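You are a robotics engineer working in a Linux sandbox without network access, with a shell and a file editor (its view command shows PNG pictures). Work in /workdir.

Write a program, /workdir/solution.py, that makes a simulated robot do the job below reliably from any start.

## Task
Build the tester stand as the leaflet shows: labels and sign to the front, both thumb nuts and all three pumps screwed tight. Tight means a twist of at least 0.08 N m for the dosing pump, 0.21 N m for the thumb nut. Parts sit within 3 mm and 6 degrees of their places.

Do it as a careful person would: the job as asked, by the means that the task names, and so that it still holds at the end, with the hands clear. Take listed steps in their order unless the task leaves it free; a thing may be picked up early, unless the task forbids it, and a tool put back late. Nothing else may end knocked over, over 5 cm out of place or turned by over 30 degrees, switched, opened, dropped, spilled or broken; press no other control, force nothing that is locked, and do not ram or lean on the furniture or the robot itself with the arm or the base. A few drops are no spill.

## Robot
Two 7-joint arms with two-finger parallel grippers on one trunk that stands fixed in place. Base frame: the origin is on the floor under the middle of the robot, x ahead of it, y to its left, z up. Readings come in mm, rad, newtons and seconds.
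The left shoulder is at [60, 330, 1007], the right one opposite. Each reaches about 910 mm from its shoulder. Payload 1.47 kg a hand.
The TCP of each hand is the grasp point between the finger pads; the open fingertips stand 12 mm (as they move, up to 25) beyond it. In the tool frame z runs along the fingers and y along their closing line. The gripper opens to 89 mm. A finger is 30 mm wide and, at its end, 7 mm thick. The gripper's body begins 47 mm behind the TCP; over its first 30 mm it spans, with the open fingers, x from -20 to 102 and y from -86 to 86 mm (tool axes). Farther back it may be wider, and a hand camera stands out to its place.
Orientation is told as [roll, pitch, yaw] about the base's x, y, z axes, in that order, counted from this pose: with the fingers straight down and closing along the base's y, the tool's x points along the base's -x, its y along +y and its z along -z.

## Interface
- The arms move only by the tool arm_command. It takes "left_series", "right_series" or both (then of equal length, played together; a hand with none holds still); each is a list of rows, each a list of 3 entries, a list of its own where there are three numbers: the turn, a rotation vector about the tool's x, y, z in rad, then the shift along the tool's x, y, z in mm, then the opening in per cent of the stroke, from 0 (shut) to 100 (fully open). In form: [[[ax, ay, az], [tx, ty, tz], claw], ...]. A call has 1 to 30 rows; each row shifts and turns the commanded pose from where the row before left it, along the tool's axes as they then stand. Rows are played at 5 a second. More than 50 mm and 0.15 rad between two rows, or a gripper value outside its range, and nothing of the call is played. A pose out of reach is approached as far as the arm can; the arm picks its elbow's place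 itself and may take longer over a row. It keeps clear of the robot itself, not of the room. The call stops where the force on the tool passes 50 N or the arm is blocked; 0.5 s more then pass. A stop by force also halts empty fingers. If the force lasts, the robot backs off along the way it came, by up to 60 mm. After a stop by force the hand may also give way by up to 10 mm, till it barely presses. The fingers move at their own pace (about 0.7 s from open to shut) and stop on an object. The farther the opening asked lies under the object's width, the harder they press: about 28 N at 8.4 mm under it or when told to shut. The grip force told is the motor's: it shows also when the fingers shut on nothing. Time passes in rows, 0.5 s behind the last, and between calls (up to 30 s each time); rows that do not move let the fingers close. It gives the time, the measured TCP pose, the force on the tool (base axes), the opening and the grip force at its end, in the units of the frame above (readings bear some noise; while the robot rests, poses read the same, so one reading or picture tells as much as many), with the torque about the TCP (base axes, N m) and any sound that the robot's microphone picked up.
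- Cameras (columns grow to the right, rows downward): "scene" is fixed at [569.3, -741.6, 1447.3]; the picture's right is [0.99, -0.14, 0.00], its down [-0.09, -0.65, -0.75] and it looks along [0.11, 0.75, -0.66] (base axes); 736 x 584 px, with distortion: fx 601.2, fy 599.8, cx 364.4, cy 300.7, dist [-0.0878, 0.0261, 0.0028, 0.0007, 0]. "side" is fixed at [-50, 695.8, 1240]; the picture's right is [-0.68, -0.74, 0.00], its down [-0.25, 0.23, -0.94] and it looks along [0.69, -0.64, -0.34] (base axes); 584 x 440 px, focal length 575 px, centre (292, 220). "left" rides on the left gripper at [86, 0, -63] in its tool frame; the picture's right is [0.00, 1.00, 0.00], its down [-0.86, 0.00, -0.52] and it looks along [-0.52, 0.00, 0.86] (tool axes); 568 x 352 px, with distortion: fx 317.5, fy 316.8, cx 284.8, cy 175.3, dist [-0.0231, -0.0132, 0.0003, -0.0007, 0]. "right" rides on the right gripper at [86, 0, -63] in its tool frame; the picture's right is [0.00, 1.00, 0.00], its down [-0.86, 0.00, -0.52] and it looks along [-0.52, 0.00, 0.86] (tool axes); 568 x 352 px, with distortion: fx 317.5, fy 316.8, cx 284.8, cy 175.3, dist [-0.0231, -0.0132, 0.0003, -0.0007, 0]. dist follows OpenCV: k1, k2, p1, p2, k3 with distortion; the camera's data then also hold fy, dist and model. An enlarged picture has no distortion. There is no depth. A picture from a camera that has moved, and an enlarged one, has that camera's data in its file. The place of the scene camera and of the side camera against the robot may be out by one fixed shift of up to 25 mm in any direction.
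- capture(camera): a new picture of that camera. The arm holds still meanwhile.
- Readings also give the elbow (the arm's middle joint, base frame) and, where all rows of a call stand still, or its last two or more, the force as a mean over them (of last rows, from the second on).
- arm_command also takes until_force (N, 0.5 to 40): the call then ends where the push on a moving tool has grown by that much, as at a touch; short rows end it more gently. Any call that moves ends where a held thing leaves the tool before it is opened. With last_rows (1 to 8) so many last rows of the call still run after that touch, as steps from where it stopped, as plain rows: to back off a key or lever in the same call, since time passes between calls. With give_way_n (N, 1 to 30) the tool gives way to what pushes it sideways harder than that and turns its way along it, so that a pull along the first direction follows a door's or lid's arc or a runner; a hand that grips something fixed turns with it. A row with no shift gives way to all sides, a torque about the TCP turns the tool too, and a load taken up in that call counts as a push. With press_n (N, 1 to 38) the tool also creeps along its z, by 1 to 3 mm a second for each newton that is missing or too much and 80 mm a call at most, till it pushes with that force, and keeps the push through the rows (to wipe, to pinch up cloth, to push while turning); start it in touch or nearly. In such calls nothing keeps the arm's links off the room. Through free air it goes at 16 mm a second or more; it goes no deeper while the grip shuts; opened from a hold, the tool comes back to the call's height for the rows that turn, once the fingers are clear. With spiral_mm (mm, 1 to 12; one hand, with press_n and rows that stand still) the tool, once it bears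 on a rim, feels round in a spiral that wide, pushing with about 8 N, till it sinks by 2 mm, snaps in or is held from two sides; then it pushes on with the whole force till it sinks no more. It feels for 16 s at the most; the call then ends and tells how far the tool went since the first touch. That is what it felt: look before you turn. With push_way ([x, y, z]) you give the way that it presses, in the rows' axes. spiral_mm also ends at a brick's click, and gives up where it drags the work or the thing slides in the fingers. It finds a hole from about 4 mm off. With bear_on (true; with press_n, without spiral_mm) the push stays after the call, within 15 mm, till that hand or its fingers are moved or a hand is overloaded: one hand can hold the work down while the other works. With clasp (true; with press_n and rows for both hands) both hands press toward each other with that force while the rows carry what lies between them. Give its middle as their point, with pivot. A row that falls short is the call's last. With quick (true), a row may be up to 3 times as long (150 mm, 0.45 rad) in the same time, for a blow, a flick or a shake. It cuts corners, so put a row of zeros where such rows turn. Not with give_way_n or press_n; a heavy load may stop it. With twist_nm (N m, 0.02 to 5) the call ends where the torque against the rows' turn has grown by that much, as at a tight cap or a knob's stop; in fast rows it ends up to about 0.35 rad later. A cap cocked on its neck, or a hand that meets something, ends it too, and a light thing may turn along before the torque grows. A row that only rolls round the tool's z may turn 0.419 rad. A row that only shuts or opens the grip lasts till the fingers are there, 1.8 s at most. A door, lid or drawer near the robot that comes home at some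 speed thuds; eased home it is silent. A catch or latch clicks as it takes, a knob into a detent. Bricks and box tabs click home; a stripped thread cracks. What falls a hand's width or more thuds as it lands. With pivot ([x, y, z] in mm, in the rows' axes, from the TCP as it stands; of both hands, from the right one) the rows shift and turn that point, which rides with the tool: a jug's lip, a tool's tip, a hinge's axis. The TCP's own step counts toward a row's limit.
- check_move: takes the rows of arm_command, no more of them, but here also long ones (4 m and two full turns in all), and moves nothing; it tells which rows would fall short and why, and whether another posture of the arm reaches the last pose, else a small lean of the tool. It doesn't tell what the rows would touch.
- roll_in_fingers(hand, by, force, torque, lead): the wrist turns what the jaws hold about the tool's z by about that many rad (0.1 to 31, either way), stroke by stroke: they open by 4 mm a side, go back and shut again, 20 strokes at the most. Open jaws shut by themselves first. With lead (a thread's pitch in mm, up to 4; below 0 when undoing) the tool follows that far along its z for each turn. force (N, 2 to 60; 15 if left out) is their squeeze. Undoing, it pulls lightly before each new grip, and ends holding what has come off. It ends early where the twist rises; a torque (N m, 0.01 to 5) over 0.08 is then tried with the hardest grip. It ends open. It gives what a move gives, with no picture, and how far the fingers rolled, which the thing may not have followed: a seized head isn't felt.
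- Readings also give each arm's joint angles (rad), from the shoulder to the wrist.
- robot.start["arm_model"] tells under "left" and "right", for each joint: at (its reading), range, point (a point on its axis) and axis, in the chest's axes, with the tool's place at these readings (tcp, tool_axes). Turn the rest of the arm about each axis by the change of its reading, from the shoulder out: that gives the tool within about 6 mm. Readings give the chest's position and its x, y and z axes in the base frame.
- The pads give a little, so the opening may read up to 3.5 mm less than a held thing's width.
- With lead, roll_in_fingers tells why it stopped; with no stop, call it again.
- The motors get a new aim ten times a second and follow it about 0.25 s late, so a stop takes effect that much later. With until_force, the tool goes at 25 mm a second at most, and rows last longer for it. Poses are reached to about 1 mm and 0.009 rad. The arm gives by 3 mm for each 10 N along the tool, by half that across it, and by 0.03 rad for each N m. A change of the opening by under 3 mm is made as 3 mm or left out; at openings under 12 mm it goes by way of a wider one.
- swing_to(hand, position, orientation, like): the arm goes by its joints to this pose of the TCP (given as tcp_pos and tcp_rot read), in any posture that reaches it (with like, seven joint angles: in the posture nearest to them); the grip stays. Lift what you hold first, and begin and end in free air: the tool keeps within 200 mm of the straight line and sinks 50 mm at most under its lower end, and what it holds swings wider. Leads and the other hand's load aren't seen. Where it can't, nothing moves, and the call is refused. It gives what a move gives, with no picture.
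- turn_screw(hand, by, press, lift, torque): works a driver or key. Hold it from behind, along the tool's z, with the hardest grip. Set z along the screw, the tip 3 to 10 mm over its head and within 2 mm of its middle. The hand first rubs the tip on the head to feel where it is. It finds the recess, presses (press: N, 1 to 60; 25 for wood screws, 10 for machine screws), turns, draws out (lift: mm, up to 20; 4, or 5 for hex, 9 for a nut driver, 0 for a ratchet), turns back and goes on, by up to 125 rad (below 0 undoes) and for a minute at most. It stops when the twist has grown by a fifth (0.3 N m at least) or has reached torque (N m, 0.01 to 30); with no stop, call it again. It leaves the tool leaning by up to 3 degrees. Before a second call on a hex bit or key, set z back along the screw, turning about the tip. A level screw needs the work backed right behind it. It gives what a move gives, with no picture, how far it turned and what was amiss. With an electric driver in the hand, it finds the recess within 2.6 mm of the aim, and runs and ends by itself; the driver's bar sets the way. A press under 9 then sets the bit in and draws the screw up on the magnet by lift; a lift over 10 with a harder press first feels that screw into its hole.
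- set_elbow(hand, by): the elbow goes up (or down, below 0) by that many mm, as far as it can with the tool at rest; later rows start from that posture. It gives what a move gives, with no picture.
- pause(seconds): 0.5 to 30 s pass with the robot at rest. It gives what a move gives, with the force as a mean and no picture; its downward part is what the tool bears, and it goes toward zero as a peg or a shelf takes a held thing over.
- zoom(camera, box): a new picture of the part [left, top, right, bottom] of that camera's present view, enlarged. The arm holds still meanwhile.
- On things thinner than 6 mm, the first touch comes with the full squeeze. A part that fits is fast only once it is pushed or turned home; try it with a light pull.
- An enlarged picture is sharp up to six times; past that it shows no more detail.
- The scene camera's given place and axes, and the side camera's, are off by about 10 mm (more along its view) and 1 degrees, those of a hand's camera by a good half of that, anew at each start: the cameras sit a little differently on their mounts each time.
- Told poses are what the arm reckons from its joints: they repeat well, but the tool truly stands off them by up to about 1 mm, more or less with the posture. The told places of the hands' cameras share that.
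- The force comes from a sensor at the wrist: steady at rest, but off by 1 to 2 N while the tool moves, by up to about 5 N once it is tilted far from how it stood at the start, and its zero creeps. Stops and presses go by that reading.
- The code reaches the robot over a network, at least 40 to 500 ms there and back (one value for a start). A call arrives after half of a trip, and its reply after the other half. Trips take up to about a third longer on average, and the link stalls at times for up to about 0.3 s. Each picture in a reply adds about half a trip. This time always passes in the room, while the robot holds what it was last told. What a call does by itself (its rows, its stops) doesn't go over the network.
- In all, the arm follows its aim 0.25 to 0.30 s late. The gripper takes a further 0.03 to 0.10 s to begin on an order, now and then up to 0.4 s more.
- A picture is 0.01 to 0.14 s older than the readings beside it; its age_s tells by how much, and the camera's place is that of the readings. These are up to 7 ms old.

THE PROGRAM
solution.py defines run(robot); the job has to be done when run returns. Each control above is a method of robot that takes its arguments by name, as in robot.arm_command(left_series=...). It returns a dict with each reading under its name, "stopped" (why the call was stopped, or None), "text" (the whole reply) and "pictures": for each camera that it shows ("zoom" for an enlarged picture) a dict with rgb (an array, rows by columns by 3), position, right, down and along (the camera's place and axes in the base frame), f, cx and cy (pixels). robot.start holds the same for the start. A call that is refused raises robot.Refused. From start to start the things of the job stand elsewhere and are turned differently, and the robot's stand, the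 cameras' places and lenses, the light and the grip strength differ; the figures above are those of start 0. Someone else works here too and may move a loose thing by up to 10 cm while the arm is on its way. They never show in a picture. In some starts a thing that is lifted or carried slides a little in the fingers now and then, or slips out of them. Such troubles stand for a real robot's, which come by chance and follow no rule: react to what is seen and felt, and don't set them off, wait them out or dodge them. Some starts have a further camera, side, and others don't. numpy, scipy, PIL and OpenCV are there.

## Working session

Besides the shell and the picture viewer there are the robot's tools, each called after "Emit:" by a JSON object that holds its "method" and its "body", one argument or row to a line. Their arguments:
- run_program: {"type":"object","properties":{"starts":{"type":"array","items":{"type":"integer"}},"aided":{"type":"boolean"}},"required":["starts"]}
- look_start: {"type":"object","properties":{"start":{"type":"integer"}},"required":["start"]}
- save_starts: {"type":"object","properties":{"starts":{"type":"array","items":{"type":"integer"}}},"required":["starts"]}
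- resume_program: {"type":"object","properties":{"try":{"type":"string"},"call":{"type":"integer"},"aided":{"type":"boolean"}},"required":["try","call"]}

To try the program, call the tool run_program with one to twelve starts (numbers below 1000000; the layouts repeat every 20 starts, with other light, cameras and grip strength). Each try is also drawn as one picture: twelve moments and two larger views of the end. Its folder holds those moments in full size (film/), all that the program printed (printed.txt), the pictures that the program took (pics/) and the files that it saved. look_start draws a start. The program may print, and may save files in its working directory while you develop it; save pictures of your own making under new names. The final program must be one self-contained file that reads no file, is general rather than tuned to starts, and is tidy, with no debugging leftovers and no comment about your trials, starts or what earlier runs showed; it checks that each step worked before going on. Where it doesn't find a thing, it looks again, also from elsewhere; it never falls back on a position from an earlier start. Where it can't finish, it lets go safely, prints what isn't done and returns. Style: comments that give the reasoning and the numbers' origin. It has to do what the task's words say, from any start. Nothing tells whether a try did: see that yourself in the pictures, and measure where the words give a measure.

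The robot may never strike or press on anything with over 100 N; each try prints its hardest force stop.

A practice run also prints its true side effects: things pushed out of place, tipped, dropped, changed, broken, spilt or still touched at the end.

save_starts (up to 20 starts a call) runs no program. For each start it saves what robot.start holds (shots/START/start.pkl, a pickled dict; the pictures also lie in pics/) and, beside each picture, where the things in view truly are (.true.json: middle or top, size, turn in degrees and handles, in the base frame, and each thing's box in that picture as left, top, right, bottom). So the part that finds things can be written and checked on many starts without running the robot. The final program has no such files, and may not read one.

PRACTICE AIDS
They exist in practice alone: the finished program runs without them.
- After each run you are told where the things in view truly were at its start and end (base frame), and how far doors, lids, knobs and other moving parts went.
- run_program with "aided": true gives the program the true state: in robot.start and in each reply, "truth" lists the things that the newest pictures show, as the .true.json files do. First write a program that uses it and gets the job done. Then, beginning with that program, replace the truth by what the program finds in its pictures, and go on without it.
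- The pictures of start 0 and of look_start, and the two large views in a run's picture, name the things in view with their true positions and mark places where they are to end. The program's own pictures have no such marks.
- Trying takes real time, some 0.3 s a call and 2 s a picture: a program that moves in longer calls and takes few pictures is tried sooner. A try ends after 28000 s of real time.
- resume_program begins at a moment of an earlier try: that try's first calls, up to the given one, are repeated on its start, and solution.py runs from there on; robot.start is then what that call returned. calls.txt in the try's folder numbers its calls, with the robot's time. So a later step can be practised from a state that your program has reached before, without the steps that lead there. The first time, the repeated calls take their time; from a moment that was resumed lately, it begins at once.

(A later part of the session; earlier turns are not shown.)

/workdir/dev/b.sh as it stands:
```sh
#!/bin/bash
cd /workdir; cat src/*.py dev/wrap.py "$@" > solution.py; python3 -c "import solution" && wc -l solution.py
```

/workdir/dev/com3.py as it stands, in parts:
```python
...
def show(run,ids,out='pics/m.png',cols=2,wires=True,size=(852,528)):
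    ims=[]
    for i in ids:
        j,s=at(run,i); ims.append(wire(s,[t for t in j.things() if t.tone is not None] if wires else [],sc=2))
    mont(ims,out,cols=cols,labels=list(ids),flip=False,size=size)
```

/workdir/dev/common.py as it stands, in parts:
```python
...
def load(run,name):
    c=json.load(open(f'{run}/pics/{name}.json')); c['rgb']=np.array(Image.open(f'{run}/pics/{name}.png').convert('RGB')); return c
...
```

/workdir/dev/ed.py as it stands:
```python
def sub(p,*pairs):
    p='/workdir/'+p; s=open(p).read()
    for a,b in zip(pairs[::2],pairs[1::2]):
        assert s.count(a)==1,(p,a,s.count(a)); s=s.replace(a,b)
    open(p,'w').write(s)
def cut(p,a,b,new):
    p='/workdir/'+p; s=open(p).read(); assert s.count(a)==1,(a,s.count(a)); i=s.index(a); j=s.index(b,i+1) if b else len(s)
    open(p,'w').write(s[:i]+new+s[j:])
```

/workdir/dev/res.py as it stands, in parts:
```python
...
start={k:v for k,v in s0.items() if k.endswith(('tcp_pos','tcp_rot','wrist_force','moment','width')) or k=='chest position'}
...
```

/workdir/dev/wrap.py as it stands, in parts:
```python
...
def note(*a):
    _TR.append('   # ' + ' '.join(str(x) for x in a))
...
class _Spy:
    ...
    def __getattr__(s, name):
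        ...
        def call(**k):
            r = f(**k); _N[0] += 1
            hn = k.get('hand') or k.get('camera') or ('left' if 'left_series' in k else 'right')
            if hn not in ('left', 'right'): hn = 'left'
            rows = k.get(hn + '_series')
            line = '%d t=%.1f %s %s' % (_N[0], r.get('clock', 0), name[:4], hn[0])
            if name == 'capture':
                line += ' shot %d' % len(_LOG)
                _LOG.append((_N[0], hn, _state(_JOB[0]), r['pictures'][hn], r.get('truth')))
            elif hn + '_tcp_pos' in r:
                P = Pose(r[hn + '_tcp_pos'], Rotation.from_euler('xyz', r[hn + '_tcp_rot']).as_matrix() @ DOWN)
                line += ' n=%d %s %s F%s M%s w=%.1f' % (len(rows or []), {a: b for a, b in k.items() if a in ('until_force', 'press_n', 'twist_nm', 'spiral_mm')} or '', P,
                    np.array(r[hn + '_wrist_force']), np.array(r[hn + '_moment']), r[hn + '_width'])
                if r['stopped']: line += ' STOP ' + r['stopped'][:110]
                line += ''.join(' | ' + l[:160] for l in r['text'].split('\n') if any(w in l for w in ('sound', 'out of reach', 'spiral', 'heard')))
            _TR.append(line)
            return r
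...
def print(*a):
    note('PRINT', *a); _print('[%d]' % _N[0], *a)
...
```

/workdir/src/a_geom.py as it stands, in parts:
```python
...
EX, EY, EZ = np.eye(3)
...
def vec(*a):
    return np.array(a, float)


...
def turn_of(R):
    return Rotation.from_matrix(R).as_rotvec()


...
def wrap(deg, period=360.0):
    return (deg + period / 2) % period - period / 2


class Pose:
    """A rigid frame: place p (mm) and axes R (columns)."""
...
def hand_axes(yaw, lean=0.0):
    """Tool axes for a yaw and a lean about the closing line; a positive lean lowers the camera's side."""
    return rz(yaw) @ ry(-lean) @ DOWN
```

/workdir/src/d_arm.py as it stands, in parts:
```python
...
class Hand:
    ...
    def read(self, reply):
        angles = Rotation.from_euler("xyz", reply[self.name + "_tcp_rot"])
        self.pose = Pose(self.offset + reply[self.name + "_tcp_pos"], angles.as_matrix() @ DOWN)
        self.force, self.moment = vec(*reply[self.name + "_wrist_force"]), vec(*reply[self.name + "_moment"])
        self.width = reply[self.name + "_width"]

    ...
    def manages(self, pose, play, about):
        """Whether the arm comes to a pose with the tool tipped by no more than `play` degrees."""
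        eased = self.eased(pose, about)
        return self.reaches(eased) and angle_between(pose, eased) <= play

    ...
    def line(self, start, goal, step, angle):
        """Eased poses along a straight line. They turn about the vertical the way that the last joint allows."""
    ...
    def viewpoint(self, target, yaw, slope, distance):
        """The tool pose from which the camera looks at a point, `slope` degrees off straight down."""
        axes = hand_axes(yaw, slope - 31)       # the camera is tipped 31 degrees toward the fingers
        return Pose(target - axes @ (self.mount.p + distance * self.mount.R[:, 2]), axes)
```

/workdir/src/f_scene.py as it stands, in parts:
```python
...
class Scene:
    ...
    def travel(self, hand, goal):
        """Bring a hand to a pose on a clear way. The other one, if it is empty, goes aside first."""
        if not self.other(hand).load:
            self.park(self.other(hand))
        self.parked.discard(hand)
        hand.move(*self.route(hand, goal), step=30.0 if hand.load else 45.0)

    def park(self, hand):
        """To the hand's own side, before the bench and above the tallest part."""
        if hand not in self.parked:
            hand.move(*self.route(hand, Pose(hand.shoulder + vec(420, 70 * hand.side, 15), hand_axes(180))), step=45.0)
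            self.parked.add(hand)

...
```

Emit:
{"method": "run_program", "body": {
  "starts": [44,41]
}}

```text
start 44: the program ran to its end; ended at 169 s after 70 calls; force stops 0; side effects: ts drip is still touched; picture: runs/029_start44/film.png
truly, at the start (base frame, mm): tester bottle middle [574.0, 296.0, 792.0], turned -74.0 degrees; tester bottle middle [609.0, 414.0, 792.0], turned -105.0 degrees; tester bottle middle [559.0, 200.0, 792.0], turned -104.0 degrees; locking plate middle [685.0, 330.0, 758.0], turned -90.0 degrees; drip tray middle [651.0, -296.0, 749.0], turned -89.0 degrees; tester sign middle [770.0, 290.0, 841.0], turned -90.0 degrees; dosing pump middle [748.0, -230.0, 812.0], turned -90.0 degrees; dosing pump middle [748.0, -300.0, 812.0], turned -90.0 degrees; dosing pump middle [748.0, -370.0, 812.0], turned -90.0 degrees; thumb nut middle [549.0, -212.0, 748.0], turned -61.0 degrees; thumb nut middle [577.0, -282.0, 748.0], turned -76.0 degrees; tester stand base middle [700.0, 0.0, 801.0], turned -90.0 degrees
truly, at the end (base frame, mm): tester bottle middle [574.0, 296.0, 792.0], turned -74.0 degrees; tester bottle middle [609.0, 414.0, 792.0], turned -105.0 degrees; tester bottle middle [559.0, 200.0, 792.0], turned -104.0 degrees; locking plate middle [685.0, 330.0, 758.0], turned -90.0 degrees; drip tray middle [658.0, 2.0, 821.0], turned -90.0 degrees; tester sign middle [770.0, 290.0, 841.0], turned -90.0 degrees; dosing pump middle [748.0, -230.0, 812.0], turned -90.0 degrees; dosing pump middle [748.0, -300.0, 812.0], turned -90.0 degrees; dosing pump middle [748.0, -370.0, 812.0], turned -90.0 degrees; thumb nut middle [549.0, -212.0, 748.0], turned -61.0 degrees; thumb nut middle [577.0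, -282.0, 748.0], turned -76.0 degrees; tester stand base middle [700.0, 0.0, 801.0], turned -90.0 degrees; leaflet middle [957.0, 123.0, 873.0], turned -83.0 degrees
[41] trouble: the fingers met something above the drip tray
[58] trouble: the left hand stopped: fell short of its pose
[60] trouble: the left hand stopped: fell short of its pose
[62] trouble: the left hand stopped: fell short of its pose
[67] trouble: the left hand stopped: fell short of its pose
[69] trouble: the left hand stopped: fell short of its pose
Traceback (most recent call last):
  File "solution.py", line 1636, in run
    _run(_Spy(robot))
    ~~~~^^^^^^^^^^^^^
  File "solution.py", line 1571, in run
    job.persist(part, step, where)
    ~~~~~~~~~~~^^^^^^^^^^^^^^^^^^^
  File "solution.py", line 1626, in _persist2
    note('==== STEP', part.name, 'call', _N[0]); _CK.append((_N[0], _state(self))); return _persist(self, part, *a)
                                                                                           ~~~~~~~~^^^^^^^^^^^^^^^^
  File "solution.py", line 1431, in persist
    raise Trouble("the %s could not be fitted" % part.name)
<run_path>.Trouble: the drip tray could not be fitted

calls 70 shots 20 wall 141

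start 41: the program ran to its end; ended at 382 s after 155 calls; force stops 0; side effects: none; picture: runs/029_start41/film.png
truly, at the start (base frame, mm): tester bottle middle [608.0, 303.0, 792.0], turned -88.0 degrees; tester bottle middle [572.0, 406.0, 792.0], turned -137.0 degrees; tester bottle middle [577.0, 151.0, 792.0], turned -111.0 degrees; locking plate middle [685.0, 330.0, 758.0], turned -90.0 degrees; drip tray middle [664.0, -268.0, 749.0], turned -91.0 degrees; tester sign middle [770.0, 290.0, 841.0], turned -90.0 degrees; dosing pump middle [748.0, -230.0, 812.0], turned -90.0 degrees; dosing pump middle [748.0, -300.0, 812.0], turned -90.0 degrees; dosing pump middle [748.0, -370.0, 812.0], turned -90.0 degrees; thumb nut middle [583.0, -94.0, 748.0], turned -74.0 degrees; thumb nut middle [550.0, -201.0, 748.0], turned -91.0 degrees; tester stand base middle [700.0, 0.0, 801.0], turned -90.0 degrees
truly, at the end (base frame, mm): tester bottle middle [608.0, 303.0, 792.0], turned -88.0 degrees; tester bottle middle [572.0, 406.0, 792.0], turned -137.0 degrees; tester bottle middle [598.0, 68.0, 762.0], turned 175.0 degrees; locking plate middle [685.0, 330.0, 758.0], turned -90.0 degrees; drip tray middle [660.0, 0.0, 763.0], turned -90.0 degrees; tester sign middle [770.0, 290.0, 841.0], turned -90.0 degrees; dosing pump middle [748.0, -230.0, 812.0], turned -90.0 degrees; dosing pump middle [748.0, -300.0, 812.0], turned -90.0 degrees; dosing pump middle [748.0, -370.0, 812.0], turned -90.0 degrees; thumb nut middle [583.0, -94.0, 748.0], turned -74.0 degrees; thumb nut middle [550.0, -201.0, 748.0], turned -91.0 degrees; tester stand base middle [700.0, 0.0, 801.0], turned -90.0 degrees
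[60] trouble: the right hand stopped: stopped in row 4 (right hand): the held thing left the tool; the commanded pose is now the measured one
[91] trouble: the orange bottle is not where it was
[96] trouble: the right hand stopped: fell short of its pose
[131] trouble: the fingers shut to 30.0 mm on the orange bottle
[154] trouble: the right hand stopped: fell short of its pose
[155] trouble: the right hand stopped: fell short of its pose
Traceback (most recent call last):
  File "solution.py", line 1636, in run
    _run(_Spy(robot))
    ~~~~^^^^^^^^^^^^^
  File "solution.py", line 1571, in run
    job.persist(part, step, where)
    ~~~~~~~~~~~^^^^^^^^^^^^^^^^^^^
  File "solution.py", line 1626, in _persist2
    note('==== STEP', part.name, 'call', _N[0]); _CK.append((_N[0], _state(self))); return _persist(self, part, *a)
                                                                                           ~~~~~~~~^^^^^^^^^^^^^^^^
  File "solution.py", line 1431, in persist
    raise Trouble("the %s could not be fitted" % part.name)
<run_path>.Trouble: the orange bottle could not be fitted

calls 155 shots 51 wall 294
```

```bash
cd /workdir && sed -n '/STEP drip/,$p' runs/029_start44/trace.txt | cut -c1-260 | head -90
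```

```text
   # ==== STEP drip tray call 33
34 t=92.9 arm_ l n=6  (479.8, 399.7, 1022.4; yaw 179.9, tilt 0.3) F[0.  0.1 0.1] M[-0.01  0.01 -0.01] w=88.8
35 t=96.4 arm_ r n=14  (633.8, -263.8, 842.4; yaw -88.8, tilt 0.3) F[ 0.1 -0.1  0.3] M[0.   0.01 0.  ] w=88.8
36 t=0.0 capt r shot 14
   # refine ('drip tray', (651.3, -297.1, 739.8; yaw 1.5, tilt 0.0)) 0.99 cpu 0.0 
37 t=98.2 arm_ r n=1  (633.3, -263.8, 842.2; yaw -88.9, tilt 0.3) F[-0.1  0.   0.1] M[-0.01 -0.03  0.  ] w=14.8
38 t=99.2 arm_ r n=2  (633.0, -266.1, 827.5; yaw -88.4, tilt 0.2) F[ 0.  -0.1  0. ] M[0.01 0.   0.01] w=14.8
39 t=102.7 arm_ r n=15 {'until_force': 4.0} (633.8, -265.8, 783.0; yaw -88.5, tilt 0.2) F[ 0.  -0.4  0.9] M[ 0.   -0.01  0.  ] w=14.8 STOP stopped in row 14 (right hand): the force on the tool changed by as much as was asked; the commanded pose now 
40 t=103.8 arm_ r n=2  (633.2, -265.6, 785.1; yaw -88.4, tilt 0.2) F[ 0.  -0.2  0. ] M[ 0.02  0.   -0.01] w=14.8
41 t=105.2 arm_ r n=8 {'until_force': 4.0} (633.9, -265.9, 783.1; yaw -88.4, tilt 0.2) F[ 0.1 -0.1  0.4] M[ 0.   -0.03  0.01] w=14.8 STOP stopped in row 4 (right hand): the force on the tool changed by as much as was asked; the commanded pose now l
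   # PRINT trouble: the fingers met something above the drip tray
42 t=107.1 arm_ r n=6  (634.0, -266.6, 853.0; yaw -88.4, tilt 0.2) F[0.1 0.  0.1] M[0. 0. 0.] w=14.8
43 t=113.8 arm_ r n=30  (544.4, -317.3, 973.9; yaw 51.3, tilt 3.5) F[ 0.  -0.1 -0.2] M[0.02 0.02 0.  ] w=88.3
44 t=115.7 arm_ r n=6  (529.8, -326.9, 994.1; yaw 15.1, tilt 4.1) F[ 0.3 -0.2  0.2] M[0.02 0.04 0.  ] w=88.3
45 t=0.0 capt r shot 15
46 t=122.8 arm_ r n=30  (652.4, -242.6, 986.6; yaw -122.3, tilt 5.3) F[-0.1 -0.3 -0.1] M[0.04 0.   0.  ] w=88.3
47 t=124.3 arm_ r n=4  (664.3, -234.1, 985.2; yaw -100.2, tilt 6.1) F[-0.1 -0.3 -0.1] M[ 0.04 -0.01 -0.01] w=88.3
48 t=0.0 capt r shot 16
   # refine ('drip tray', (641.2, -373.4, 739.8; yaw 0.9, tilt 0.0)) 1.0 cpu 0.0 
   # find ('drip tray', (641.2, -373.4, 739.8; yaw 0.9, tilt 0.0)) True cpu 1.0 
49 t=127.4 arm_ r n=6  (623.1, -341.6, 842.5; yaw -88.9, tilt 0.3) F[-0.1 -0.3  0.4] M[ 0.04 -0.02 -0.01] w=88.3
50 t=0.0 capt r shot 17
   # refine ('drip tray', (640.0, -374.7, 739.8; yaw 1.3, tilt 0.0)) 0.93 cpu 0.0 
51 t=129.2 arm_ r n=1  (623.3, -341.4, 842.9; yaw -89.0, tilt 0.3) F[-0.3 -0.2  0.2] M[ 0.03 -0.04 -0.01] w=14.4
52 t=130.2 arm_ r n=2  (622.2, -342.8, 826.3; yaw -89.0, tilt 0.2) F[ 0.  -0.1  0.1] M[ 0.02 -0.01 -0.01] w=14.4
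53 t=133.9 arm_ r n=15 {'until_force': 4.0} (621.5, -343.8, 772.2; yaw -88.5, tilt 0.3) F[ 0.1 -0.2  0.1] M[0.02 0.   0.  ] w=14.4
54 t=135.0 arm_ r n=1  (621.7, -343.6, 772.4; yaw -88.5, tilt 0.4) F[ 0.  -0.2  0.4] M[-0.01 -0.01  0.  ] w=2.8
55 t=136.3 arm_ r n=3  (622.1, -342.6, 786.5; yaw -88.5, tilt 0.4) F[-0.1 -0.2 -0.3] M[ 0.03 -0.02 -0.01] w=2.8
56 t=141.2 arm_ r n=19  (643.3, 31.3, 811.4; yaw -90.0, tilt 0.1) F[ 0.  -0.1 -0.3] M[ 0.02  0.   -0.01] w=2.8
57 t=0.0 capt r shot 18
58 t=147.0 arm_ l n=30  (480.4, 67.7, 1022.0; yaw 22.6, tilt 24.5) F[ 0.3 -0.4  0.6] M[0.06 0.09 0.03] w=88.8 | left hand out of reach, approached as far as the arm can: row 24 (row 24: the arm would meet the other arm; short by 12.0 mm and 0.105 rad)
   # PRINT trouble: the left hand stopped: fell short of its pose
59 t=148.3 arm_ r n=3  (643.3, 31.3, 827.5; yaw -90.0, tilt 0.1) F[-0.1 -0.1 -0.4] M[ 0.02 -0.01  0.  ] w=2.8
60 t=149.7 arm_ l n=23  (480.1, 103.3, 1022.0; yaw 39.4, tilt 22.1) F[-0.2 -0.3  0.2] M[ 0.04 -0.02  0.  ] w=88.8 | left hand out of reach, approached as far as the arm can: row 3 (row 3: the arm would meet the other arm; short by 10.0 mm and 0.087 rad)
   # PRINT trouble: the left hand stopped: fell short of its pose
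61 t=150.9 arm_ r n=3  (643.0, 30.7, 843.6; yaw -90.1, tilt 0.1) F[-0.1  0.  -0.3] M[ 0.01 -0.01 -0.01] w=2.8
62 t=151.9 arm_ l n=20  (480.4, 104.2, 1022.0; yaw 39.8, tilt 22.1) F[-0.2 -0.1  0.1] M[0.03 0.   0.  ] w=88.8 | left hand out of reach, approached as far as the arm can: row 1 (row 1: the arm would meet the other arm; short by 15.0 mm and 0.122 rad)
   # PRINT trouble: the left hand stopped: fell short of its pose
63 t=153.2 arm_ r n=3  (642.7, 31.2, 859.6; yaw -90.0, tilt 0.1) F[-0.1 -0.3 -0.5] M[ 0.05 -0.02 -0.01] w=2.8
64 t=158.0 arm_ l n=20  (479.7, 400.3, 1022.1; yaw -179.9, tilt 0.2) F[ 0.1  0.1 -0.4] M[ 0.    0.02 -0.01] w=88.8
65 t=159.3 arm_ r n=3  (642.0, 31.3, 811.7; yaw -90.0, tilt 0.3) F[-0.3 -0.3 -0.2] M[ 0.04 -0.04 -0.01] w=2.8
66 t=0.0 capt r shot 19
67 t=165.2 arm_ l n=30  (480.5, 70.3, 1021.2; yaw 24.2, tilt 24.2) F[-0.1 -0.6  0.2] M[0.09 0.01 0.03] w=88.8 | left hand out of reach, approached as far as the arm can: row 24 (row 24: the arm would meet the other arm; short by 15.0 mm and 0.122 rad)
   # PRINT trouble: the left hand stopped: fell short of its pose
68 t=166.5 arm_ r n=3  (641.9, 31.7, 828.2; yaw -90.0, tilt 0.3) F[-0.3 -0.2 -0.1] M[ 0.05 -0.03 -0.01] w=2.8
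69 t=167.8 arm_ l n=23  (479.9, 101.1, 1021.9; yaw 38.8, tilt 22.2) F[ 0.  -0.2 -0.1] M[0.05 0.   0.01] w=88.8 | left hand out of reach, approached as far as the arm can: row 3 (row 3: the arm would meet the other arm; short by 14.0 mm and 0.122 rad)
   # PRINT trouble: the left hand stopped: fell short of its pose
70 t=169.1 arm_ r n=3  (641.6, 31.6, 844.2; yaw -90.0, tilt 0.3) F[-0.1 -0.2 -0.4] M[ 0.04  0.   -0.01] w=2.8
   # Traceback (most recent call last):
  File "solution.py", line 1636, in run
    _run(_Spy(robot))
    ~~~~^^^^^^^^^^^^^
  File "solution.py", line 1571, in run
    job.persist(part, step, where)
    ~~~~~~~~~~~^^^^^^^^^^^^^^^^^^^
  File "solution.py", line 1626, in _persist2
    note('==== STEP', part.name, 'call', _N[0]); _CK.append((_N[0], _state(self))); return _persist(self, part, *a)
                                                                                           ~~~~~~~~^^^^^^^^^^^^^^^^
  File "solution.py", line 1431, in persist
    raise Trouble("the %s could not be fitted" % part.name)
<run_path>.Trouble: the drip tray could not be fitted
```

```bash
cd /workdir && sed -n '/STEP drip/,$p' runs/029_start41/trace.txt | cut -c1-240 | head -75
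```

```text
   # ==== STEP drip tray call 29
30 t=81.2 arm_ l n=19  (480.7, 399.2, 1022.5; yaw -179.9, tilt 0.2) F[ 0.2 -0.3  0. ] M[0.04 0.03 0.  ] w=88.8
31 t=84.5 arm_ r n=13  (647.0, -236.0, 839.3; yaw -91.2, tilt 0.1) F[0.2 0.2 0.4] M[-0.02  0.    0.02] w=88.8
32 t=0.0 capt r shot 12
   # refine ('drip tray', (665.0, -270.1, 739.7; yaw -0.5, tilt 0.0)) 0.81 cpu 0.0 
33 t=86.2 arm_ r n=1  (646.7, -236.4, 838.8; yaw -91.2, tilt 0.1) F[0.1 0.3 0.2] M[-0.04  0.    0.01] w=14.4
34 t=87.3 arm_ r n=2  (646.5, -237.5, 824.8; yaw -90.7, tilt 0.1) F[-0.1  0.4  0.2] M[-0.04 -0.02  0.01] w=14.4
35 t=91.0 arm_ r n=15 {'until_force': 4.0} (645.9, -237.0, 768.7; yaw -90.2, tilt 0.0) F[0.1 0.3 0.2] M[-0.05  0.01  0.01] w=14.4
36 t=92.1 arm_ r n=1  (645.8, -237.0, 768.6; yaw -90.2, tilt 0.0) F[0.2 0.3 0.3] M[-0.02  0.02  0.  ] w=2.8
37 t=93.4 arm_ r n=3  (645.8, -237.0, 782.6; yaw -90.7, tilt 0.2) F[ 0.2  0.2 -0.5] M[-0.02  0.03  0.  ] w=2.8
38 t=98.0 arm_ r n=17  (639.1, 32.3, 808.8; yaw -89.9, tilt 0.2) F[ 0.1  0.2 -0.3] M[0.   0.02 0.01] w=2.8
39 t=0.0 capt r shot 13
40 t=104.5 arm_ l n=28  (526.7, 47.6, 918.6; yaw -19.8, tilt 28.7) F[ 0.1 -0.2 -0.1] M[0.01 0.01 0.01] w=88.8
41 t=0.0 capt l shot 14
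42 t=111.1 arm_ l n=28  (480.7, 400.8, 1022.9; yaw 180.0, tilt 0.3) F[ 0.1 -0.4 -0.1] M[0.06 0.01 0.  ] w=88.8
   # align None cpu 0.1 (699.7, -1.3, 739.4; yaw 0.1, tilt 0.0)
   # refine ('drip tray', (-31.6, 16.6, 31.4; yaw -90.1, tilt 0.5)) 0.84 cpu 0.0 
   # refine ('drip tray', (-31.5, 16.6, 31.4; yaw -90.1, tilt 0.5)) 0.85 cpu 0.0 
   # sight ('drip tray', (-31.6, 16.6, 31.4; yaw -90.1, tilt 0.5)) None cpu 0.5 
43 t=112.8 arm_ r n=3  (639.6, 30.5, 791.1; yaw -90.0, tilt 0.4) F[ 0.  -0.3 -0.3] M[0.04 0.   0.01] w=2.8
44 t=113.9 arm_ r n=2  (640.2, 31.4, 790.1; yaw -89.9, tilt 0.6) F[-0.1  0.2 -0.3] M[-0.01 -0.01  0.01] w=2.8
45 t=115.0 arm_ r n=2  (640.2, 31.4, 790.1; yaw -90.4, tilt 0.6) F[-0.3  0.3 -0.4] M[-0.03 -0.04  0.01] w=2.8
46 t=116.5 arm_ r n=4 {'until_force': 4.0} (640.0, 30.8, 782.7; yaw -89.9, tilt 0.6) F[-0.1  0.  -0.4] M[-0.03  0.    0.02] w=2.8 STOP stopped in row 4 (right hand): the force on the tool changed by as much as was asked; the commanded pose 
47 t=117.5 arm_ r n=2  (640.2, 30.9, 784.7; yaw -90.0, tilt 0.6) F[ 0.   0.2 -0.5] M[-0.04  0.01  0.01] w=2.8
48 t=119.2 arm_ r n=5 {'until_force': 4.0} (640.7, 30.7, 782.0; yaw -89.9, tilt 0.3) F[-0.1  0.3  0.2] M[-0.05 -0.02  0.02] w=2.8 STOP stopped in row 5 (right hand): the force on the tool changed by as much as was asked; the commanded pose 
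   # short drip tray 0.5
49 t=120.3 arm_ r n=1  (640.8, 30.7, 781.9; yaw -89.9, tilt 0.3) F[-0.2  0.4  0.1] M[-0.05 -0.04  0.01] w=14.8
50 t=122.0 arm_ r n=5  (641.0, 30.4, 852.0; yaw -90.0, tilt 0.3) F[-0.2  0.3  0.1] M[-0.03 -0.03  0.01] w=14.8
51 t=125.5 arm_ r n=14  (535.3, 3.8, 893.1; yaw 0.1, tilt 24.1) F[0.4 0.3 0.1] M[-0.03  0.06  0.  ] w=88.8
52 t=0.0 capt r shot 15
   # align None cpu 0.1 (701.0, -1.7, 740.2; yaw 0.9, tilt 0.0)
   # refine ('drip tray', (-40.2, 1.0, 14.6; yaw 0.3, tilt 0.3)) 0.97 cpu 0.0 
   # check drip tray 0.97 [0.99 0.99 0.57] [0.25 0.06 0.27]
   # ==== STEP orange bottle call 52
53 t=130.0 arm_ r n=17  (572.0, 145.7, 888.2; yaw -111.7, tilt 16.3) F[0.4 0.4 0.1] M[-0.05  0.04  0.01] w=88.8
54 t=0.0 capt r shot 16
   # refine ('orange bottle', (576.8, 149.8, 739.7; yaw -20.7, tilt 0.0)) 1.0 cpu 0.0 
55 t=131.3 arm_ r n=1  (572.1, 145.7, 887.7; yaw -111.7, tilt 16.2) F[-0.1  0.3  0. ] M[-0.03 -0.02  0.  ] w=54.8
56 t=132.4 arm_ r n=2  (571.9, 144.5, 872.4; yaw -110.7, tilt 15.8) F[0.2 0.3 0.1] M[-0.04  0.03  0.01] w=54.8
57 t=136.0 arm_ r n=15 {'until_force': 4.0} (571.3, 144.3, 816.5; yaw -110.7, tilt 15.8) F[0.1 0.3 0.2] M[-0.04  0.01  0.  ] w=54.8
58 t=137.3 arm_ r n=1  (571.5, 144.3, 817.0; yaw -110.7, tilt 15.9) F[0.3 0.2 0.7] M[-0.06  0.03  0.01] w=42.8
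59 t=139.0 arm_ r n=5  (572.7, 144.6, 847.8; yaw -110.6, tilt 16.2) F[ 0.   0.1 -1.6] M[-0.01  0.01  0.  ] w=42.8
60 t=140.5 arm_ r n=14  (600.5, 99.4, 873.3; yaw -106.3, tilt 16.0) F[0.  0.3 0.4] M[-0.05  0.    0.01] w=30.8 STOP stopped in row 4 (right hand): the held thing left the tool; the commanded pose is now the measured one
   # PRINT trouble: the right hand stopped: stopped in row 4 (right hand): the held thing left the tool; the commanded pose is now the measured one
61 t=141.8 arm_ r n=1  (600.5, 99.4, 873.2; yaw -106.4, tilt 15.9) F[0.  0.2 0.3] M[-0.04  0.    0.01] w=54.8
62 t=143.7 arm_ r n=6  (600.7, 98.6, 943.4; yaw -106.4, tilt 15.9) F[-0.1  0.3  0.1] M[-0.04 -0.01 -0.01] w=54.8
63 t=147.6 arm_ r n=16  (464.3, 110.5, 1002.4; yaw 0.1, tilt 4.0) F[0.  0.3 0.1] M[-0.04 -0.01  0.  ] w=88.8
64 t=0.0 capt r shot 17
65 t=154.5 arm_ r n=30  (589.6, 41.9, 995.1; yaw 136.9, tilt 4.5) F[0.  0.4 0.5] M[-0.05  0.01  0.  ] w=88.8
66 t=156.3 arm_ r n=6  (610.2, 30.5, 993.1; yaw 100.0, tilt 6.2) F[-0.2  0.   0.2] M[ 0.   -0.03  0.  ] w=88.8
67 t=0.0 capt r shot 18
   # refine ('orange bottle', (605.9, 93.6, 739.7; yaw 12.0, tilt 0.0)) 0.38 cpu 0.0 
   # refine ('orange bottle', (602.8, 40.5, 739.7; yaw 32.1, tilt 0.0)) 0.47 cpu 0.0 
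   # find ('orange bottle', None) False cpu 0.5 
68 t=160.4 arm_ r n=12  (480.2, -399.9, 1022.8; yaw -180.0, tilt 0.3) F[0.  0.1 0. ] M[ 0.    0.   -0.01] w=88.8
69 t=166.2 arm_ l n=26  (511.1, 199.2, 1001.6; yaw -0.1, tilt 3.9) F[ 0.  -0.2  0. ] M[0.04 0.   0.01] w=88.8
70 t=0.0 capt l shot 19
71 t=170.2 arm_ l n=15  (652.3, 134.3, 994.6; yaw 99.8, tilt 6.3) F[ 0.  -0.3  0. ] M[ 0.03 -0.01  0.  ] w=88.8
72 t=0.0 capt l shot 20
   # refine ('orange bottle', (597.6, 97.1, 739.7; yaw 41.1, tilt 0.0)) 0.38 cpu 0.0 
   # refine ('orange bottle', (585.9, 107.2, 739.7; yaw -27.5, tilt 0.0)) 0.27 cpu 0.0 
   # find ('orange bottle', None) False cpu 0.6 
73 t=174.7 arm_ l n=15  (512.2, -1.6, 1002.0; yaw 0.2, tilt 4.1) F[0.1 0.  0.2] M[0.01 0.01 0.  ] w=88.8
74 t=0.0 capt l shot 21
75 t=181.6 arm_ l n=30  (631.5, 57.8, 995.3; yaw -137.0, tilt 4.5) F[ 0.1 -0.4  0. ] M[0.06 0.   0.  ] w=88.8
76 t=183.5 arm_ l n=6  (650.3, 68.0, 993.6; yaw -101.7, tilt 5.8) F[ 0.  -0.5  0.1] M[ 0.08  0.   -0.01] w=88.8
77 t=0.0 capt l shot 22
   # refine ('orange bottle', (609.7, 96.7, 739.7; yaw 26.7, tilt 0.0)) 0.41 cpu 0.0 
   # refine ('orange bottle', (585.5, 91.2, 739.7; yaw -42.8, tilt 0.0)) 0.36 cpu 0.0 
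   # find ('orange bottle', None) False cpu 0.6 
78 t=187.8 arm_ l n=13  (515.9, 432.9, 1004.0; yaw -15.0, tilt 3.9) F[-0.2 -0.3  0. ] M[ 0.04 -0.03  0.  ] w=88.8
79 t=0.0 capt l shot 23
80 t=194.6 arm_ l n=30  (639.6, 342.3, 995.4; yaw 122.4, tilt 5.0) F[-0.3 -0.1  0.2] M[ 0.02 -0.04  0.  ] w=88.8
81 t=196.2 arm_ l n=4  (652.3, 333.4, 994.2; yaw 99.9, tilt 6.0) F[-0.2 -0.4  0.2] M[ 0.06 -0.03  0.  ] w=88.8
82 t=0.0 capt l shot 24
```

```bash
cd /workdir && cat > dev/s4.py <<'E'
exec(open('dev/com3.py').read())
run=sys.argv[1]; w=sys.argv[2]=='w'; show(run,[int(a) for a in sys.argv[3:]],wires=w,cols=2 if len(sys.argv)<8 else 3,size=(852,528) if len(sys.argv)<8 else (640,397))
E
python3 dev/s4.py 029_start41 n 14 15 17 18 20 22; sed -n '/STEP drip/,$p' runs/029_start41/trace.txt | cut -c1-260 | grep -B2 -A1 "out of reach" | head -30
```

```text
94 t=0.0 capt r shot 29
95 t=231.8 arm_ r n=30  (595.2, -3.8, 995.4; yaw 137.0, tilt 4.5) F[0.1 0.3 0.2] M[-0.03  0.    0.  ] w=88.8
96 t=233.2 arm_ r n=6  (606.8, -11.4, 994.6; yaw 117.8, tilt 5.2) F[-0.1  0.2  0.2] M[-0.02 -0.02  0.  ] w=88.8 | right hand out of reach, approached as far as the arm can: row 3 (row 3: joint 1 at its end (1 is at the shoulder); short by 1.0 mm and 0.052 rad)
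   # PRINT trouble: the right hand stopped: fell short of its pose
--
   # find ('orange bottle', (598.8, 51.1, 739.7; yaw -25.6, tilt 0.0)) True cpu 0.8 
   # face_label ('orange bottle', (598.8, 51.1, 739.7; yaw -25.6, tilt 0.0)) False cpu 0.0 
154 t=381.3 arm_ r n=12  (546.0, 55.4, 935.9; yaw -37.6, tilt 11.0) F[0.3 0.5 0.2] M[-0.09  0.05 -0.02] w=88.8 | right hand out of reach, approached as far as the arm can: row 10 (row 10: joint 1 at its end (1 is at the shoulder); short by 19.0 mm and 0.087 ra
   # PRINT trouble: the right hand stopped: fell short of its pose
155 t=382.3 arm_ r n=13  (547.4, 54.0, 935.6; yaw -39.8, tilt 10.1) F[-0.1  0.5  0.3] M[-0.07 -0.01  0.01] w=88.8 | right hand out of reach, approached as far as the arm can: row 1 (row 1: joint 1 at its end (1 is at the shoulder); short by 4.0 mm and 0.087 ra
   # PRINT trouble: the right hand stopped: fell short of its pose
```

View /workdir/pics/m.png

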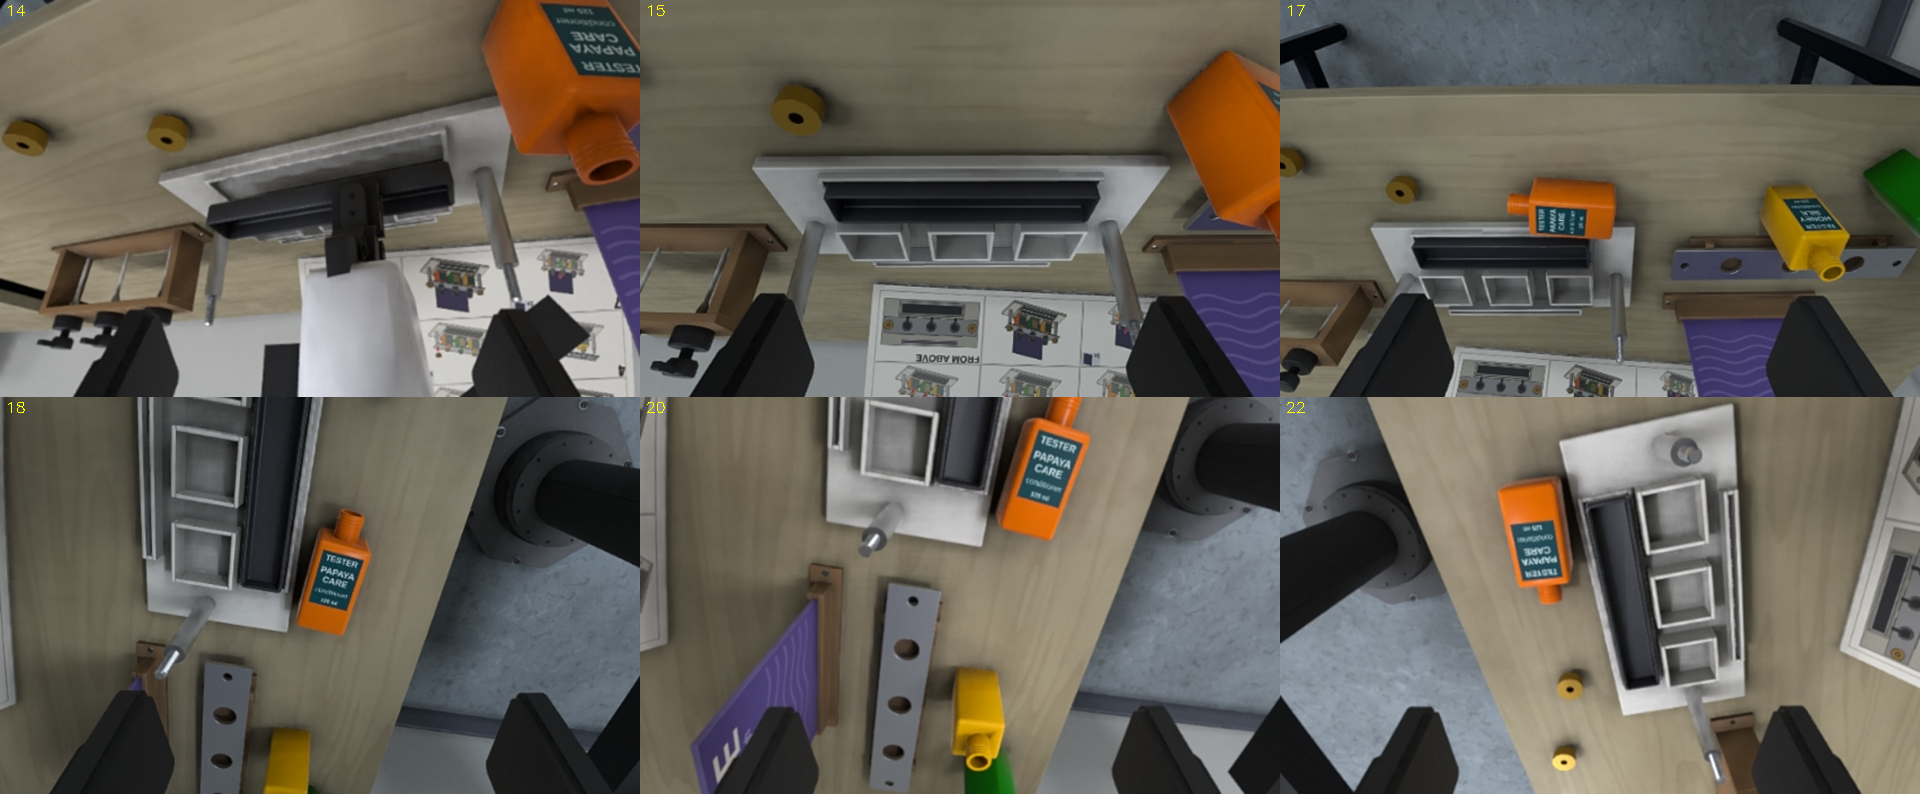

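```bash
cd /workdir && cat dev/kin.py | head -40; python3 - <<'E'
import pickle
s=pickle.load(open('shots/0/start.pkl','rb'))
for h in ('left','right'):
    m=s['arm_model'][h]
    print(h, {k:v for k,v in m.items() if k!='joints'} if isinstance(m,dict) else '')
    for j in m['joints']: print('  ',j)
E
cat > dev/x3.py <<'E'
def experiment(job):
    L, R = job.hands
    def rows(hand, poses):
        return [[turn_of(a.R.T @ b.R).tolist(), (a.R.T @ (b.p - a.p)).tolist(), 100] for a, b in zip([hand.pose] + poses, poses)]
    job.travel(R, Pose((643.3, 31.3, 850), hand_axes(-90)))
    for goal in (Pose((480, 67, 1022), hand_axes(20, 28)), Pose((480, 300, 1022), hand_axes(90, 10))):
        r = L.robot.check_move(left_series=rows(L, L.line(L.pose, goal, 60, 20)))
        print({k: v for k, v in r.items() if k != 'pictures'})
E
python3 dev/res.py 029_start44 0 dev/x3.py
```

```text
class Kin:
    def __init__(s,start,name):
        m=start['arm_model'][name]
        A=np.array(start['chest axes'],float).T; c=np.array(start['chest position'],float)
        s.at=np.array(m['at']); s.lim=np.array(m['range'])
        s.pt=np.array(m['point'])@A.T+c; s.ax=np.array(m['axis'])@A.T
        s.ax/=np.linalg.norm(s.ax,axis=1)[:,None]
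        s.p0=A@np.array(m['tcp'])+c; s.R0=A@np.array(m['tool_axes']).T
        s.sh=s.pt[0]; s.sgn=np.sign(s.ax[0,2])
    def fk(s,q):
        R=np.eye(3);t=np.zeros(3);ax=[];pt=[]
        Rs=Rot.from_rotvec(s.ax*(q-s.at)[:,None]).as_matrix()
        for i in range(7):
            ax.append(R@s.ax[i]);pt.append(R@s.pt[i]+t)
            t=t+R@(s.pt[i]-Rs[i]@s.pt[i]); R=R@Rs[i]
        return R@s.p0+t,R@s.R0,np.array(ax),np.array(pt)
    def ik(s,p,R):
        d=p-247*R[:,2]-s.sh; az=math.atan2(d[1],d[0])
        yaw=math.atan2(-R[1,0],-R[0,0])
        q=np.array([s.sgn*az,0.5,0,1.4,0,1.1,0.])
        _,Rq,ax,_=s.fk(q)
        rv=Rot.from_matrix(R@Rq.T).as_rotvec(); q[6]=rv@ax[6]
        for it in range(60):
            pq,Rq,ax,pt=s.fk(q)
            e=np.r_[p-pq,300*Rot.from_matrix(R@Rq.T).as_rotvec()]
            if np.linalg.norm(e)<0.05: break
            J=np.r_[np.cross(ax,pq-pt).T,300*ax.T]; J[:,2]*=0.3
            dq=J.T@np.linalg.solve(J@J.T+100*np.eye(6),e); dq[2]*=0.3
            q+=dq*min(1,0.4/np.abs(dq).max())
        q[6]=(q[6]+np.pi)%(2*np.pi)-np.pi
        return q,np.linalg.norm(e)
left {'at': [-0.57823, -0.26058, -0.02548, 1.95198, -0.00785, 1.45089, 2.53963], 'range': [[-3.05433, 3.05433], [-2.02458, 2.05949], [-3.05433, 3.05433], [-0.05236, 3.15905], [-3.05433, 3.05433], [-1.65806, 3.10669], [-3.05433, 3.05433]], 'point': [[60.0, 330.0, 0.0], [60.0, 330.0, 0.0], [-3.2, 288.7, 283.1], [38.5, 317.6, 296.6], [326.1, 515.8, 332.3], [326.1, 515.8, 332.3], [388.7, 558.9, 235.3]], 'axis': [[0.0, 0.0, -1.0], [-0.5466, 0.8374, 0.0], [0.2158, 0.1408, -0.9662], [-0.567, 0.8237, -0.0066], [-0.8182, -0.5622, 0.1204], [-0.5662, 0.8243, 0.0013], [0.0014, -0.0006, 1.0]], 'slides': [False, False, False, False, False, False, False], 'tcp': [388.5, 559.0, 85.5], 'tool_axes':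 [[-1.0, 0.0002, 0.0013], [0.0002, 1.0, 0.0006], [-0.0014, 0.0006, -1.0]]}
1678 solution.py
resume 029_start44 call 33 [33, 70]Traceback (most recent call last):
  File "<stdin>", line 6, in <module>
KeyError: 'joints'
```

Emit:
{"method": "resume_program", "body": {
  "try": "029_start44",
  "call": 33
}}

```text
start 44: the program ran to its end; ended at 98 s after 5 calls; force stops 0; side effects: none; picture: runs/030_start44/film.png
truly, at the start (base frame, mm): tester bottle middle [574.0, 296.0, 792.0], turned -74.0 degrees; tester bottle middle [609.0, 414.0, 792.0], turned -105.0 degrees; tester bottle middle [559.0, 200.0, 792.0], turned -104.0 degrees; locking plate middle [685.0, 330.0, 758.0], turned -90.0 degrees; drip tray middle [651.0, -296.0, 749.0], turned -89.0 degrees; tester sign middle [770.0, 290.0, 841.0], turned -90.0 degrees; dosing pump middle [748.0, -230.0, 812.0], turned -90.0 degrees; dosing pump middle [748.0, -300.0, 812.0], turned -90.0 degrees; dosing pump middle [748.0, -370.0, 812.0], turned -90.0 degrees; thumb nut middle [549.0, -212.0, 748.0], turned -61.0 degrees; thumb nut middle [577.0, -282.0, 748.0], turned -76.0 degrees; tester stand base middle [700.0, 0.0, 801.0], turned -90.0 degrees
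truly, at the end (base frame, mm): tester bottle middle [574.0, 296.0, 792.0], turned -74.0 degrees; tester bottle middle [609.0, 414.0, 792.0], turned -105.0 degrees; tester bottle middle [559.0, 200.0, 792.0], turned -104.0 degrees; locking plate middle [685.0, 330.0, 758.0], turned -90.0 degrees; drip tray middle [651.0, -296.0, 749.0], turned -89.0 degrees; tester sign middle [770.0, 290.0, 841.0], turned -90.0 degrees; dosing pump middle [748.0, -230.0, 812.0], turned -90.0 degrees; dosing pump middle [748.0, -300.0, 812.0], turned -90.0 degrees; dosing pump middle [748.0, -370.0, 812.0], turned -90.0 degrees; thumb nut middle [549.0, -212.0, 748.0], turned -61.0 degrees; thumb nut middle [577.0, -282.0, 748.0], turned -76.0 degrees; tester stand base middle [700.0, 0.0, 801.0], turned -90.0 degrees; leaflet middle [957.0, 123.0, 873.0], turned -83.0 degrees
[4] {'stopped': None, 'text': 'every row is in reach', 'every row is in reach': ''}
[5] {'stopped': None, 'text': 'every row is in reach', 'every row is in reach': ''}
calls 5 shots 0 wall 4
```

```bash
cd /workdir && python3 - <<'E'
exec(open('dev/ed.py').read())
sub('dev/wrap.py',"""                if r['stopped']: line""","""                line += ' q[%s]' % ' '.join('%.1f' % q for q in r[hn + '_joint angles'])
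                if r['stopped']: line""")
E
cat > dev/x3.py <<'E'
def experiment(job):
    L, R = job.hands
    for y in (100, 0, -200, 200, 100, 0):
        spot = vec(600, y, 740)
        for a in ((0, 35, 380), (100, 25, 350), (-100, 25, 350)):
            pose = R.viewpoint(spot, *a)
            try:
                if R.manages(pose, 0, EZ): job.travel(R, pose)
            except Trouble as t: note(t)
        if y < 50: job.park(R)
E
python3 dev/res.py 029_start44 0 dev/x3.py
```

```text
1681 solution.py
resume 029_start44 call 33 [33, 70]
```

Emit:
{"method": "resume_program", "body": {
  "try": "029_start44",
  "call": 33
}}

```text
start 44: the program ran to its end; ended at 201 s after 26 calls; force stops 0; side effects: none; picture: runs/031_start44/film.png
truly, at the start (base frame, mm): tester bottle middle [574.0, 296.0, 792.0], turned -74.0 degrees; tester bottle middle [609.0, 414.0, 792.0], turned -105.0 degrees; tester bottle middle [559.0, 200.0, 792.0], turned -104.0 degrees; locking plate middle [685.0, 330.0, 758.0], turned -90.0 degrees; drip tray middle [651.0, -296.0, 749.0], turned -89.0 degrees; tester sign middle [770.0, 290.0, 841.0], turned -90.0 degrees; dosing pump middle [748.0, -230.0, 812.0], turned -90.0 degrees; dosing pump middle [748.0, -300.0, 812.0], turned -90.0 degrees; dosing pump middle [748.0, -370.0, 812.0], turned -90.0 degrees; thumb nut middle [549.0, -212.0, 748.0], turned -61.0 degrees; thumb nut middle [577.0, -282.0, 748.0], turned -76.0 degrees; tester stand base middle [700.0, 0.0, 801.0], turned -90.0 degrees
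truly, at the end (base frame, mm): tester bottle middle [574.0, 296.0, 792.0], turned -74.0 degrees; tester bottle middle [609.0, 414.0, 792.0], turned -105.0 degrees; tester bottle middle [559.0, 200.0, 792.0], turned -104.0 degrees; locking plate middle [685.0, 330.0, 758.0], turned -90.0 degrees; drip tray middle [651.0, -296.0, 749.0], turned -89.0 degrees; tester sign middle [770.0, 290.0, 841.0], turned -90.0 degrees; dosing pump middle [748.0, -230.0, 812.0], turned -90.0 degrees; dosing pump middle [748.0, -300.0, 812.0], turned -90.0 degrees; dosing pump middle [748.0, -370.0, 812.0], turned -90.0 degrees; thumb nut middle [549.0, -212.0, 748.0], turned -61.0 degrees; thumb nut middle [577.0, -282.0, 748.0], turned -76.0 degrees
calls 26 shots 0 wall 65
```

```bash
cd /workdir && sed -E 's/F\[.*w=[0-9.]+//' runs/031_start44/trace.txt | cut -c1-200
```

```text
1 t=91.8 paus r n=0  (478.8, -399.1, 1021.1; yaw 179.9, tilt 0.4)  q[0.8 -0.3 -0.8 2.1 -0.2 1.3 0.0]
2 t=93.7 arm_ l n=6  (479.3, 400.1, 1021.9; yaw 180.0, tilt 0.4)  q[0.4 -0.2 -0.5 2.1 -0.1 1.3 -0.1]
3 t=99.7 arm_ r n=26  (476.9, 101.7, 996.2; yaw 0.1, tilt 3.9)  q[1.2 0.4 -0.4 1.4 0.1 1.3 -2.4]
4 t=106.5 arm_ r n=30  (590.1, 44.3, 987.1; yaw 137.0, tilt 4.4)  q[1.2 0.9 -1.1 1.0 0.7 1.5 1.1]
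5 t=108.4 arm_ r n=6  (609.4, 34.1, 985.7; yaw 99.7, tilt 6.0)  q[1.0 1.0 -1.1 0.8 0.7 1.7 1.7]
6 t=115.1 arm_ r n=30  (494.4, 5.7, 993.7; yaw -37.2, tilt 2.5)  q[1.2 0.3 -0.6 1.7 0.1 1.2 -1.9]
7 t=117.0 arm_ r n=6  (475.2, 1.7, 995.4; yaw 0.1, tilt 3.9)  q[1.2 0.2 -0.6 1.8 0.1 1.1 -2.5]
8 t=123.7 arm_ r n=30  (590.0, -55.0, 987.1; yaw 137.1, tilt 4.6)  q[1.3 0.7 -1.2 1.4 0.6 1.4 0.9]
9 t=125.6 arm_ r n=6  (609.3, -65.2, 985.7; yaw 99.8, tilt 6.0)  q[1.2 0.8 -1.2 1.2 0.7 1.5 1.5]
10 t=130.9 arm_ r n=23  (612.9, 63.9, 985.6; yaw -99.9, tilt 5.9)  q[0.9 0.8 -0.6 0.9 0.5 1.4 -1.0]
11 t=134.8 arm_ r n=12  (480.4, -399.8, 1021.2; yaw -179.9, tilt 0.1)  q[1.0 -0.4 -1.0 2.1 -0.3 1.3 0.1]
12 t=141.3 arm_ r n=25  (475.7, -198.6, 995.4; yaw -0.3, tilt 4.2)  q[1.8 -0.8 -1.2 2.1 -0.8 1.4 -2.2]
13 t=148.0 arm_ r n=30  (589.9, -254.9, 986.3; yaw 137.1, tilt 4.6)  q[2.4 -0.3 -2.2 1.8 -0.3 1.2 1.1]
14 t=149.9 arm_ r n=6  (608.8, -264.5, 985.5; yaw 100.2, tilt 6.0)  q[2.6 -0.4 -2.3 1.6 -0.4 1.3 1.8]
15 t=155.3 arm_ r n=23  (613.2, -136.4, 985.4; yaw -100.2, tilt 5.9)  q[2.5 -0.7 -1.8 1.5 -0.7 1.4 -0.7]
16 t=158.4 arm_ r n=12  (479.7, -400.1, 1021.4; yaw 179.9, tilt 0.1)  q[1.2 -0.5 -1.1 2.1 -0.4 1.3 0.2]
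17 t=164.9 arm_ r n=26  (474.3, 201.3, 995.1; yaw 0.4, tilt 3.7)  q[1.0 0.8 -0.2 0.8 0.1 1.5 -2.3]
18 t=166.6 arm_ r n=4  (475.0, 101.4, 993.9; yaw -0.2, tilt 3.9)  q[1.0 0.4 -0.3 1.5 0.1 1.2 -2.4]
19 t=173.3 arm_ r n=30  (589.9, 44.6, 988.4; yaw 136.7, tilt 4.6)  q[1.1 0.8 -0.9 1.1 0.5 1.5 1.1]
20 t=175.2 arm_ r n=6  (609.2, 34.9, 986.7; yaw 99.8, tilt 5.8)  q[1.0 0.9 -0.9 0.8 0.6 1.6 1.8]
21 t=181.9 arm_ r n=30  (495.2, 6.6, 993.7; yaw -37.1, tilt 2.7)  q[1.1 0.3 -0.5 1.7 0.1 1.2 -1.9]
22 t=183.8 arm_ r n=6  (475.7, 2.3, 994.9; yaw 0.1, tilt 4.0)  q[1.0 0.2 -0.4 1.8 0.0 1.1 -2.5]
23 t=190.5 arm_ r n=30  (590.8, -56.5, 987.0; yaw 137.0, tilt 4.7)  q[1.2 0.6 -1.0 1.4 0.4 1.3 1.0]
24 t=192.4 arm_ r n=6  (609.5, -64.7, 985.0; yaw 99.9, tilt 6.2)  q[1.1 0.7 -1.0 1.3 0.5 1.5 1.6]
25 t=197.7 arm_ r n=23  (613.0, 63.6, 985.3; yaw -99.8, tilt 6.0)  q[0.8 0.8 -0.5 0.9 0.4 1.4 -0.9]
26 t=200.9 arm_ r n=12  (478.2, -400.1, 1022.6; yaw 180.0, tilt 0.0)  q[0.8 -0.3 -0.8 2.1 -0.2 1.3 0.0]
```

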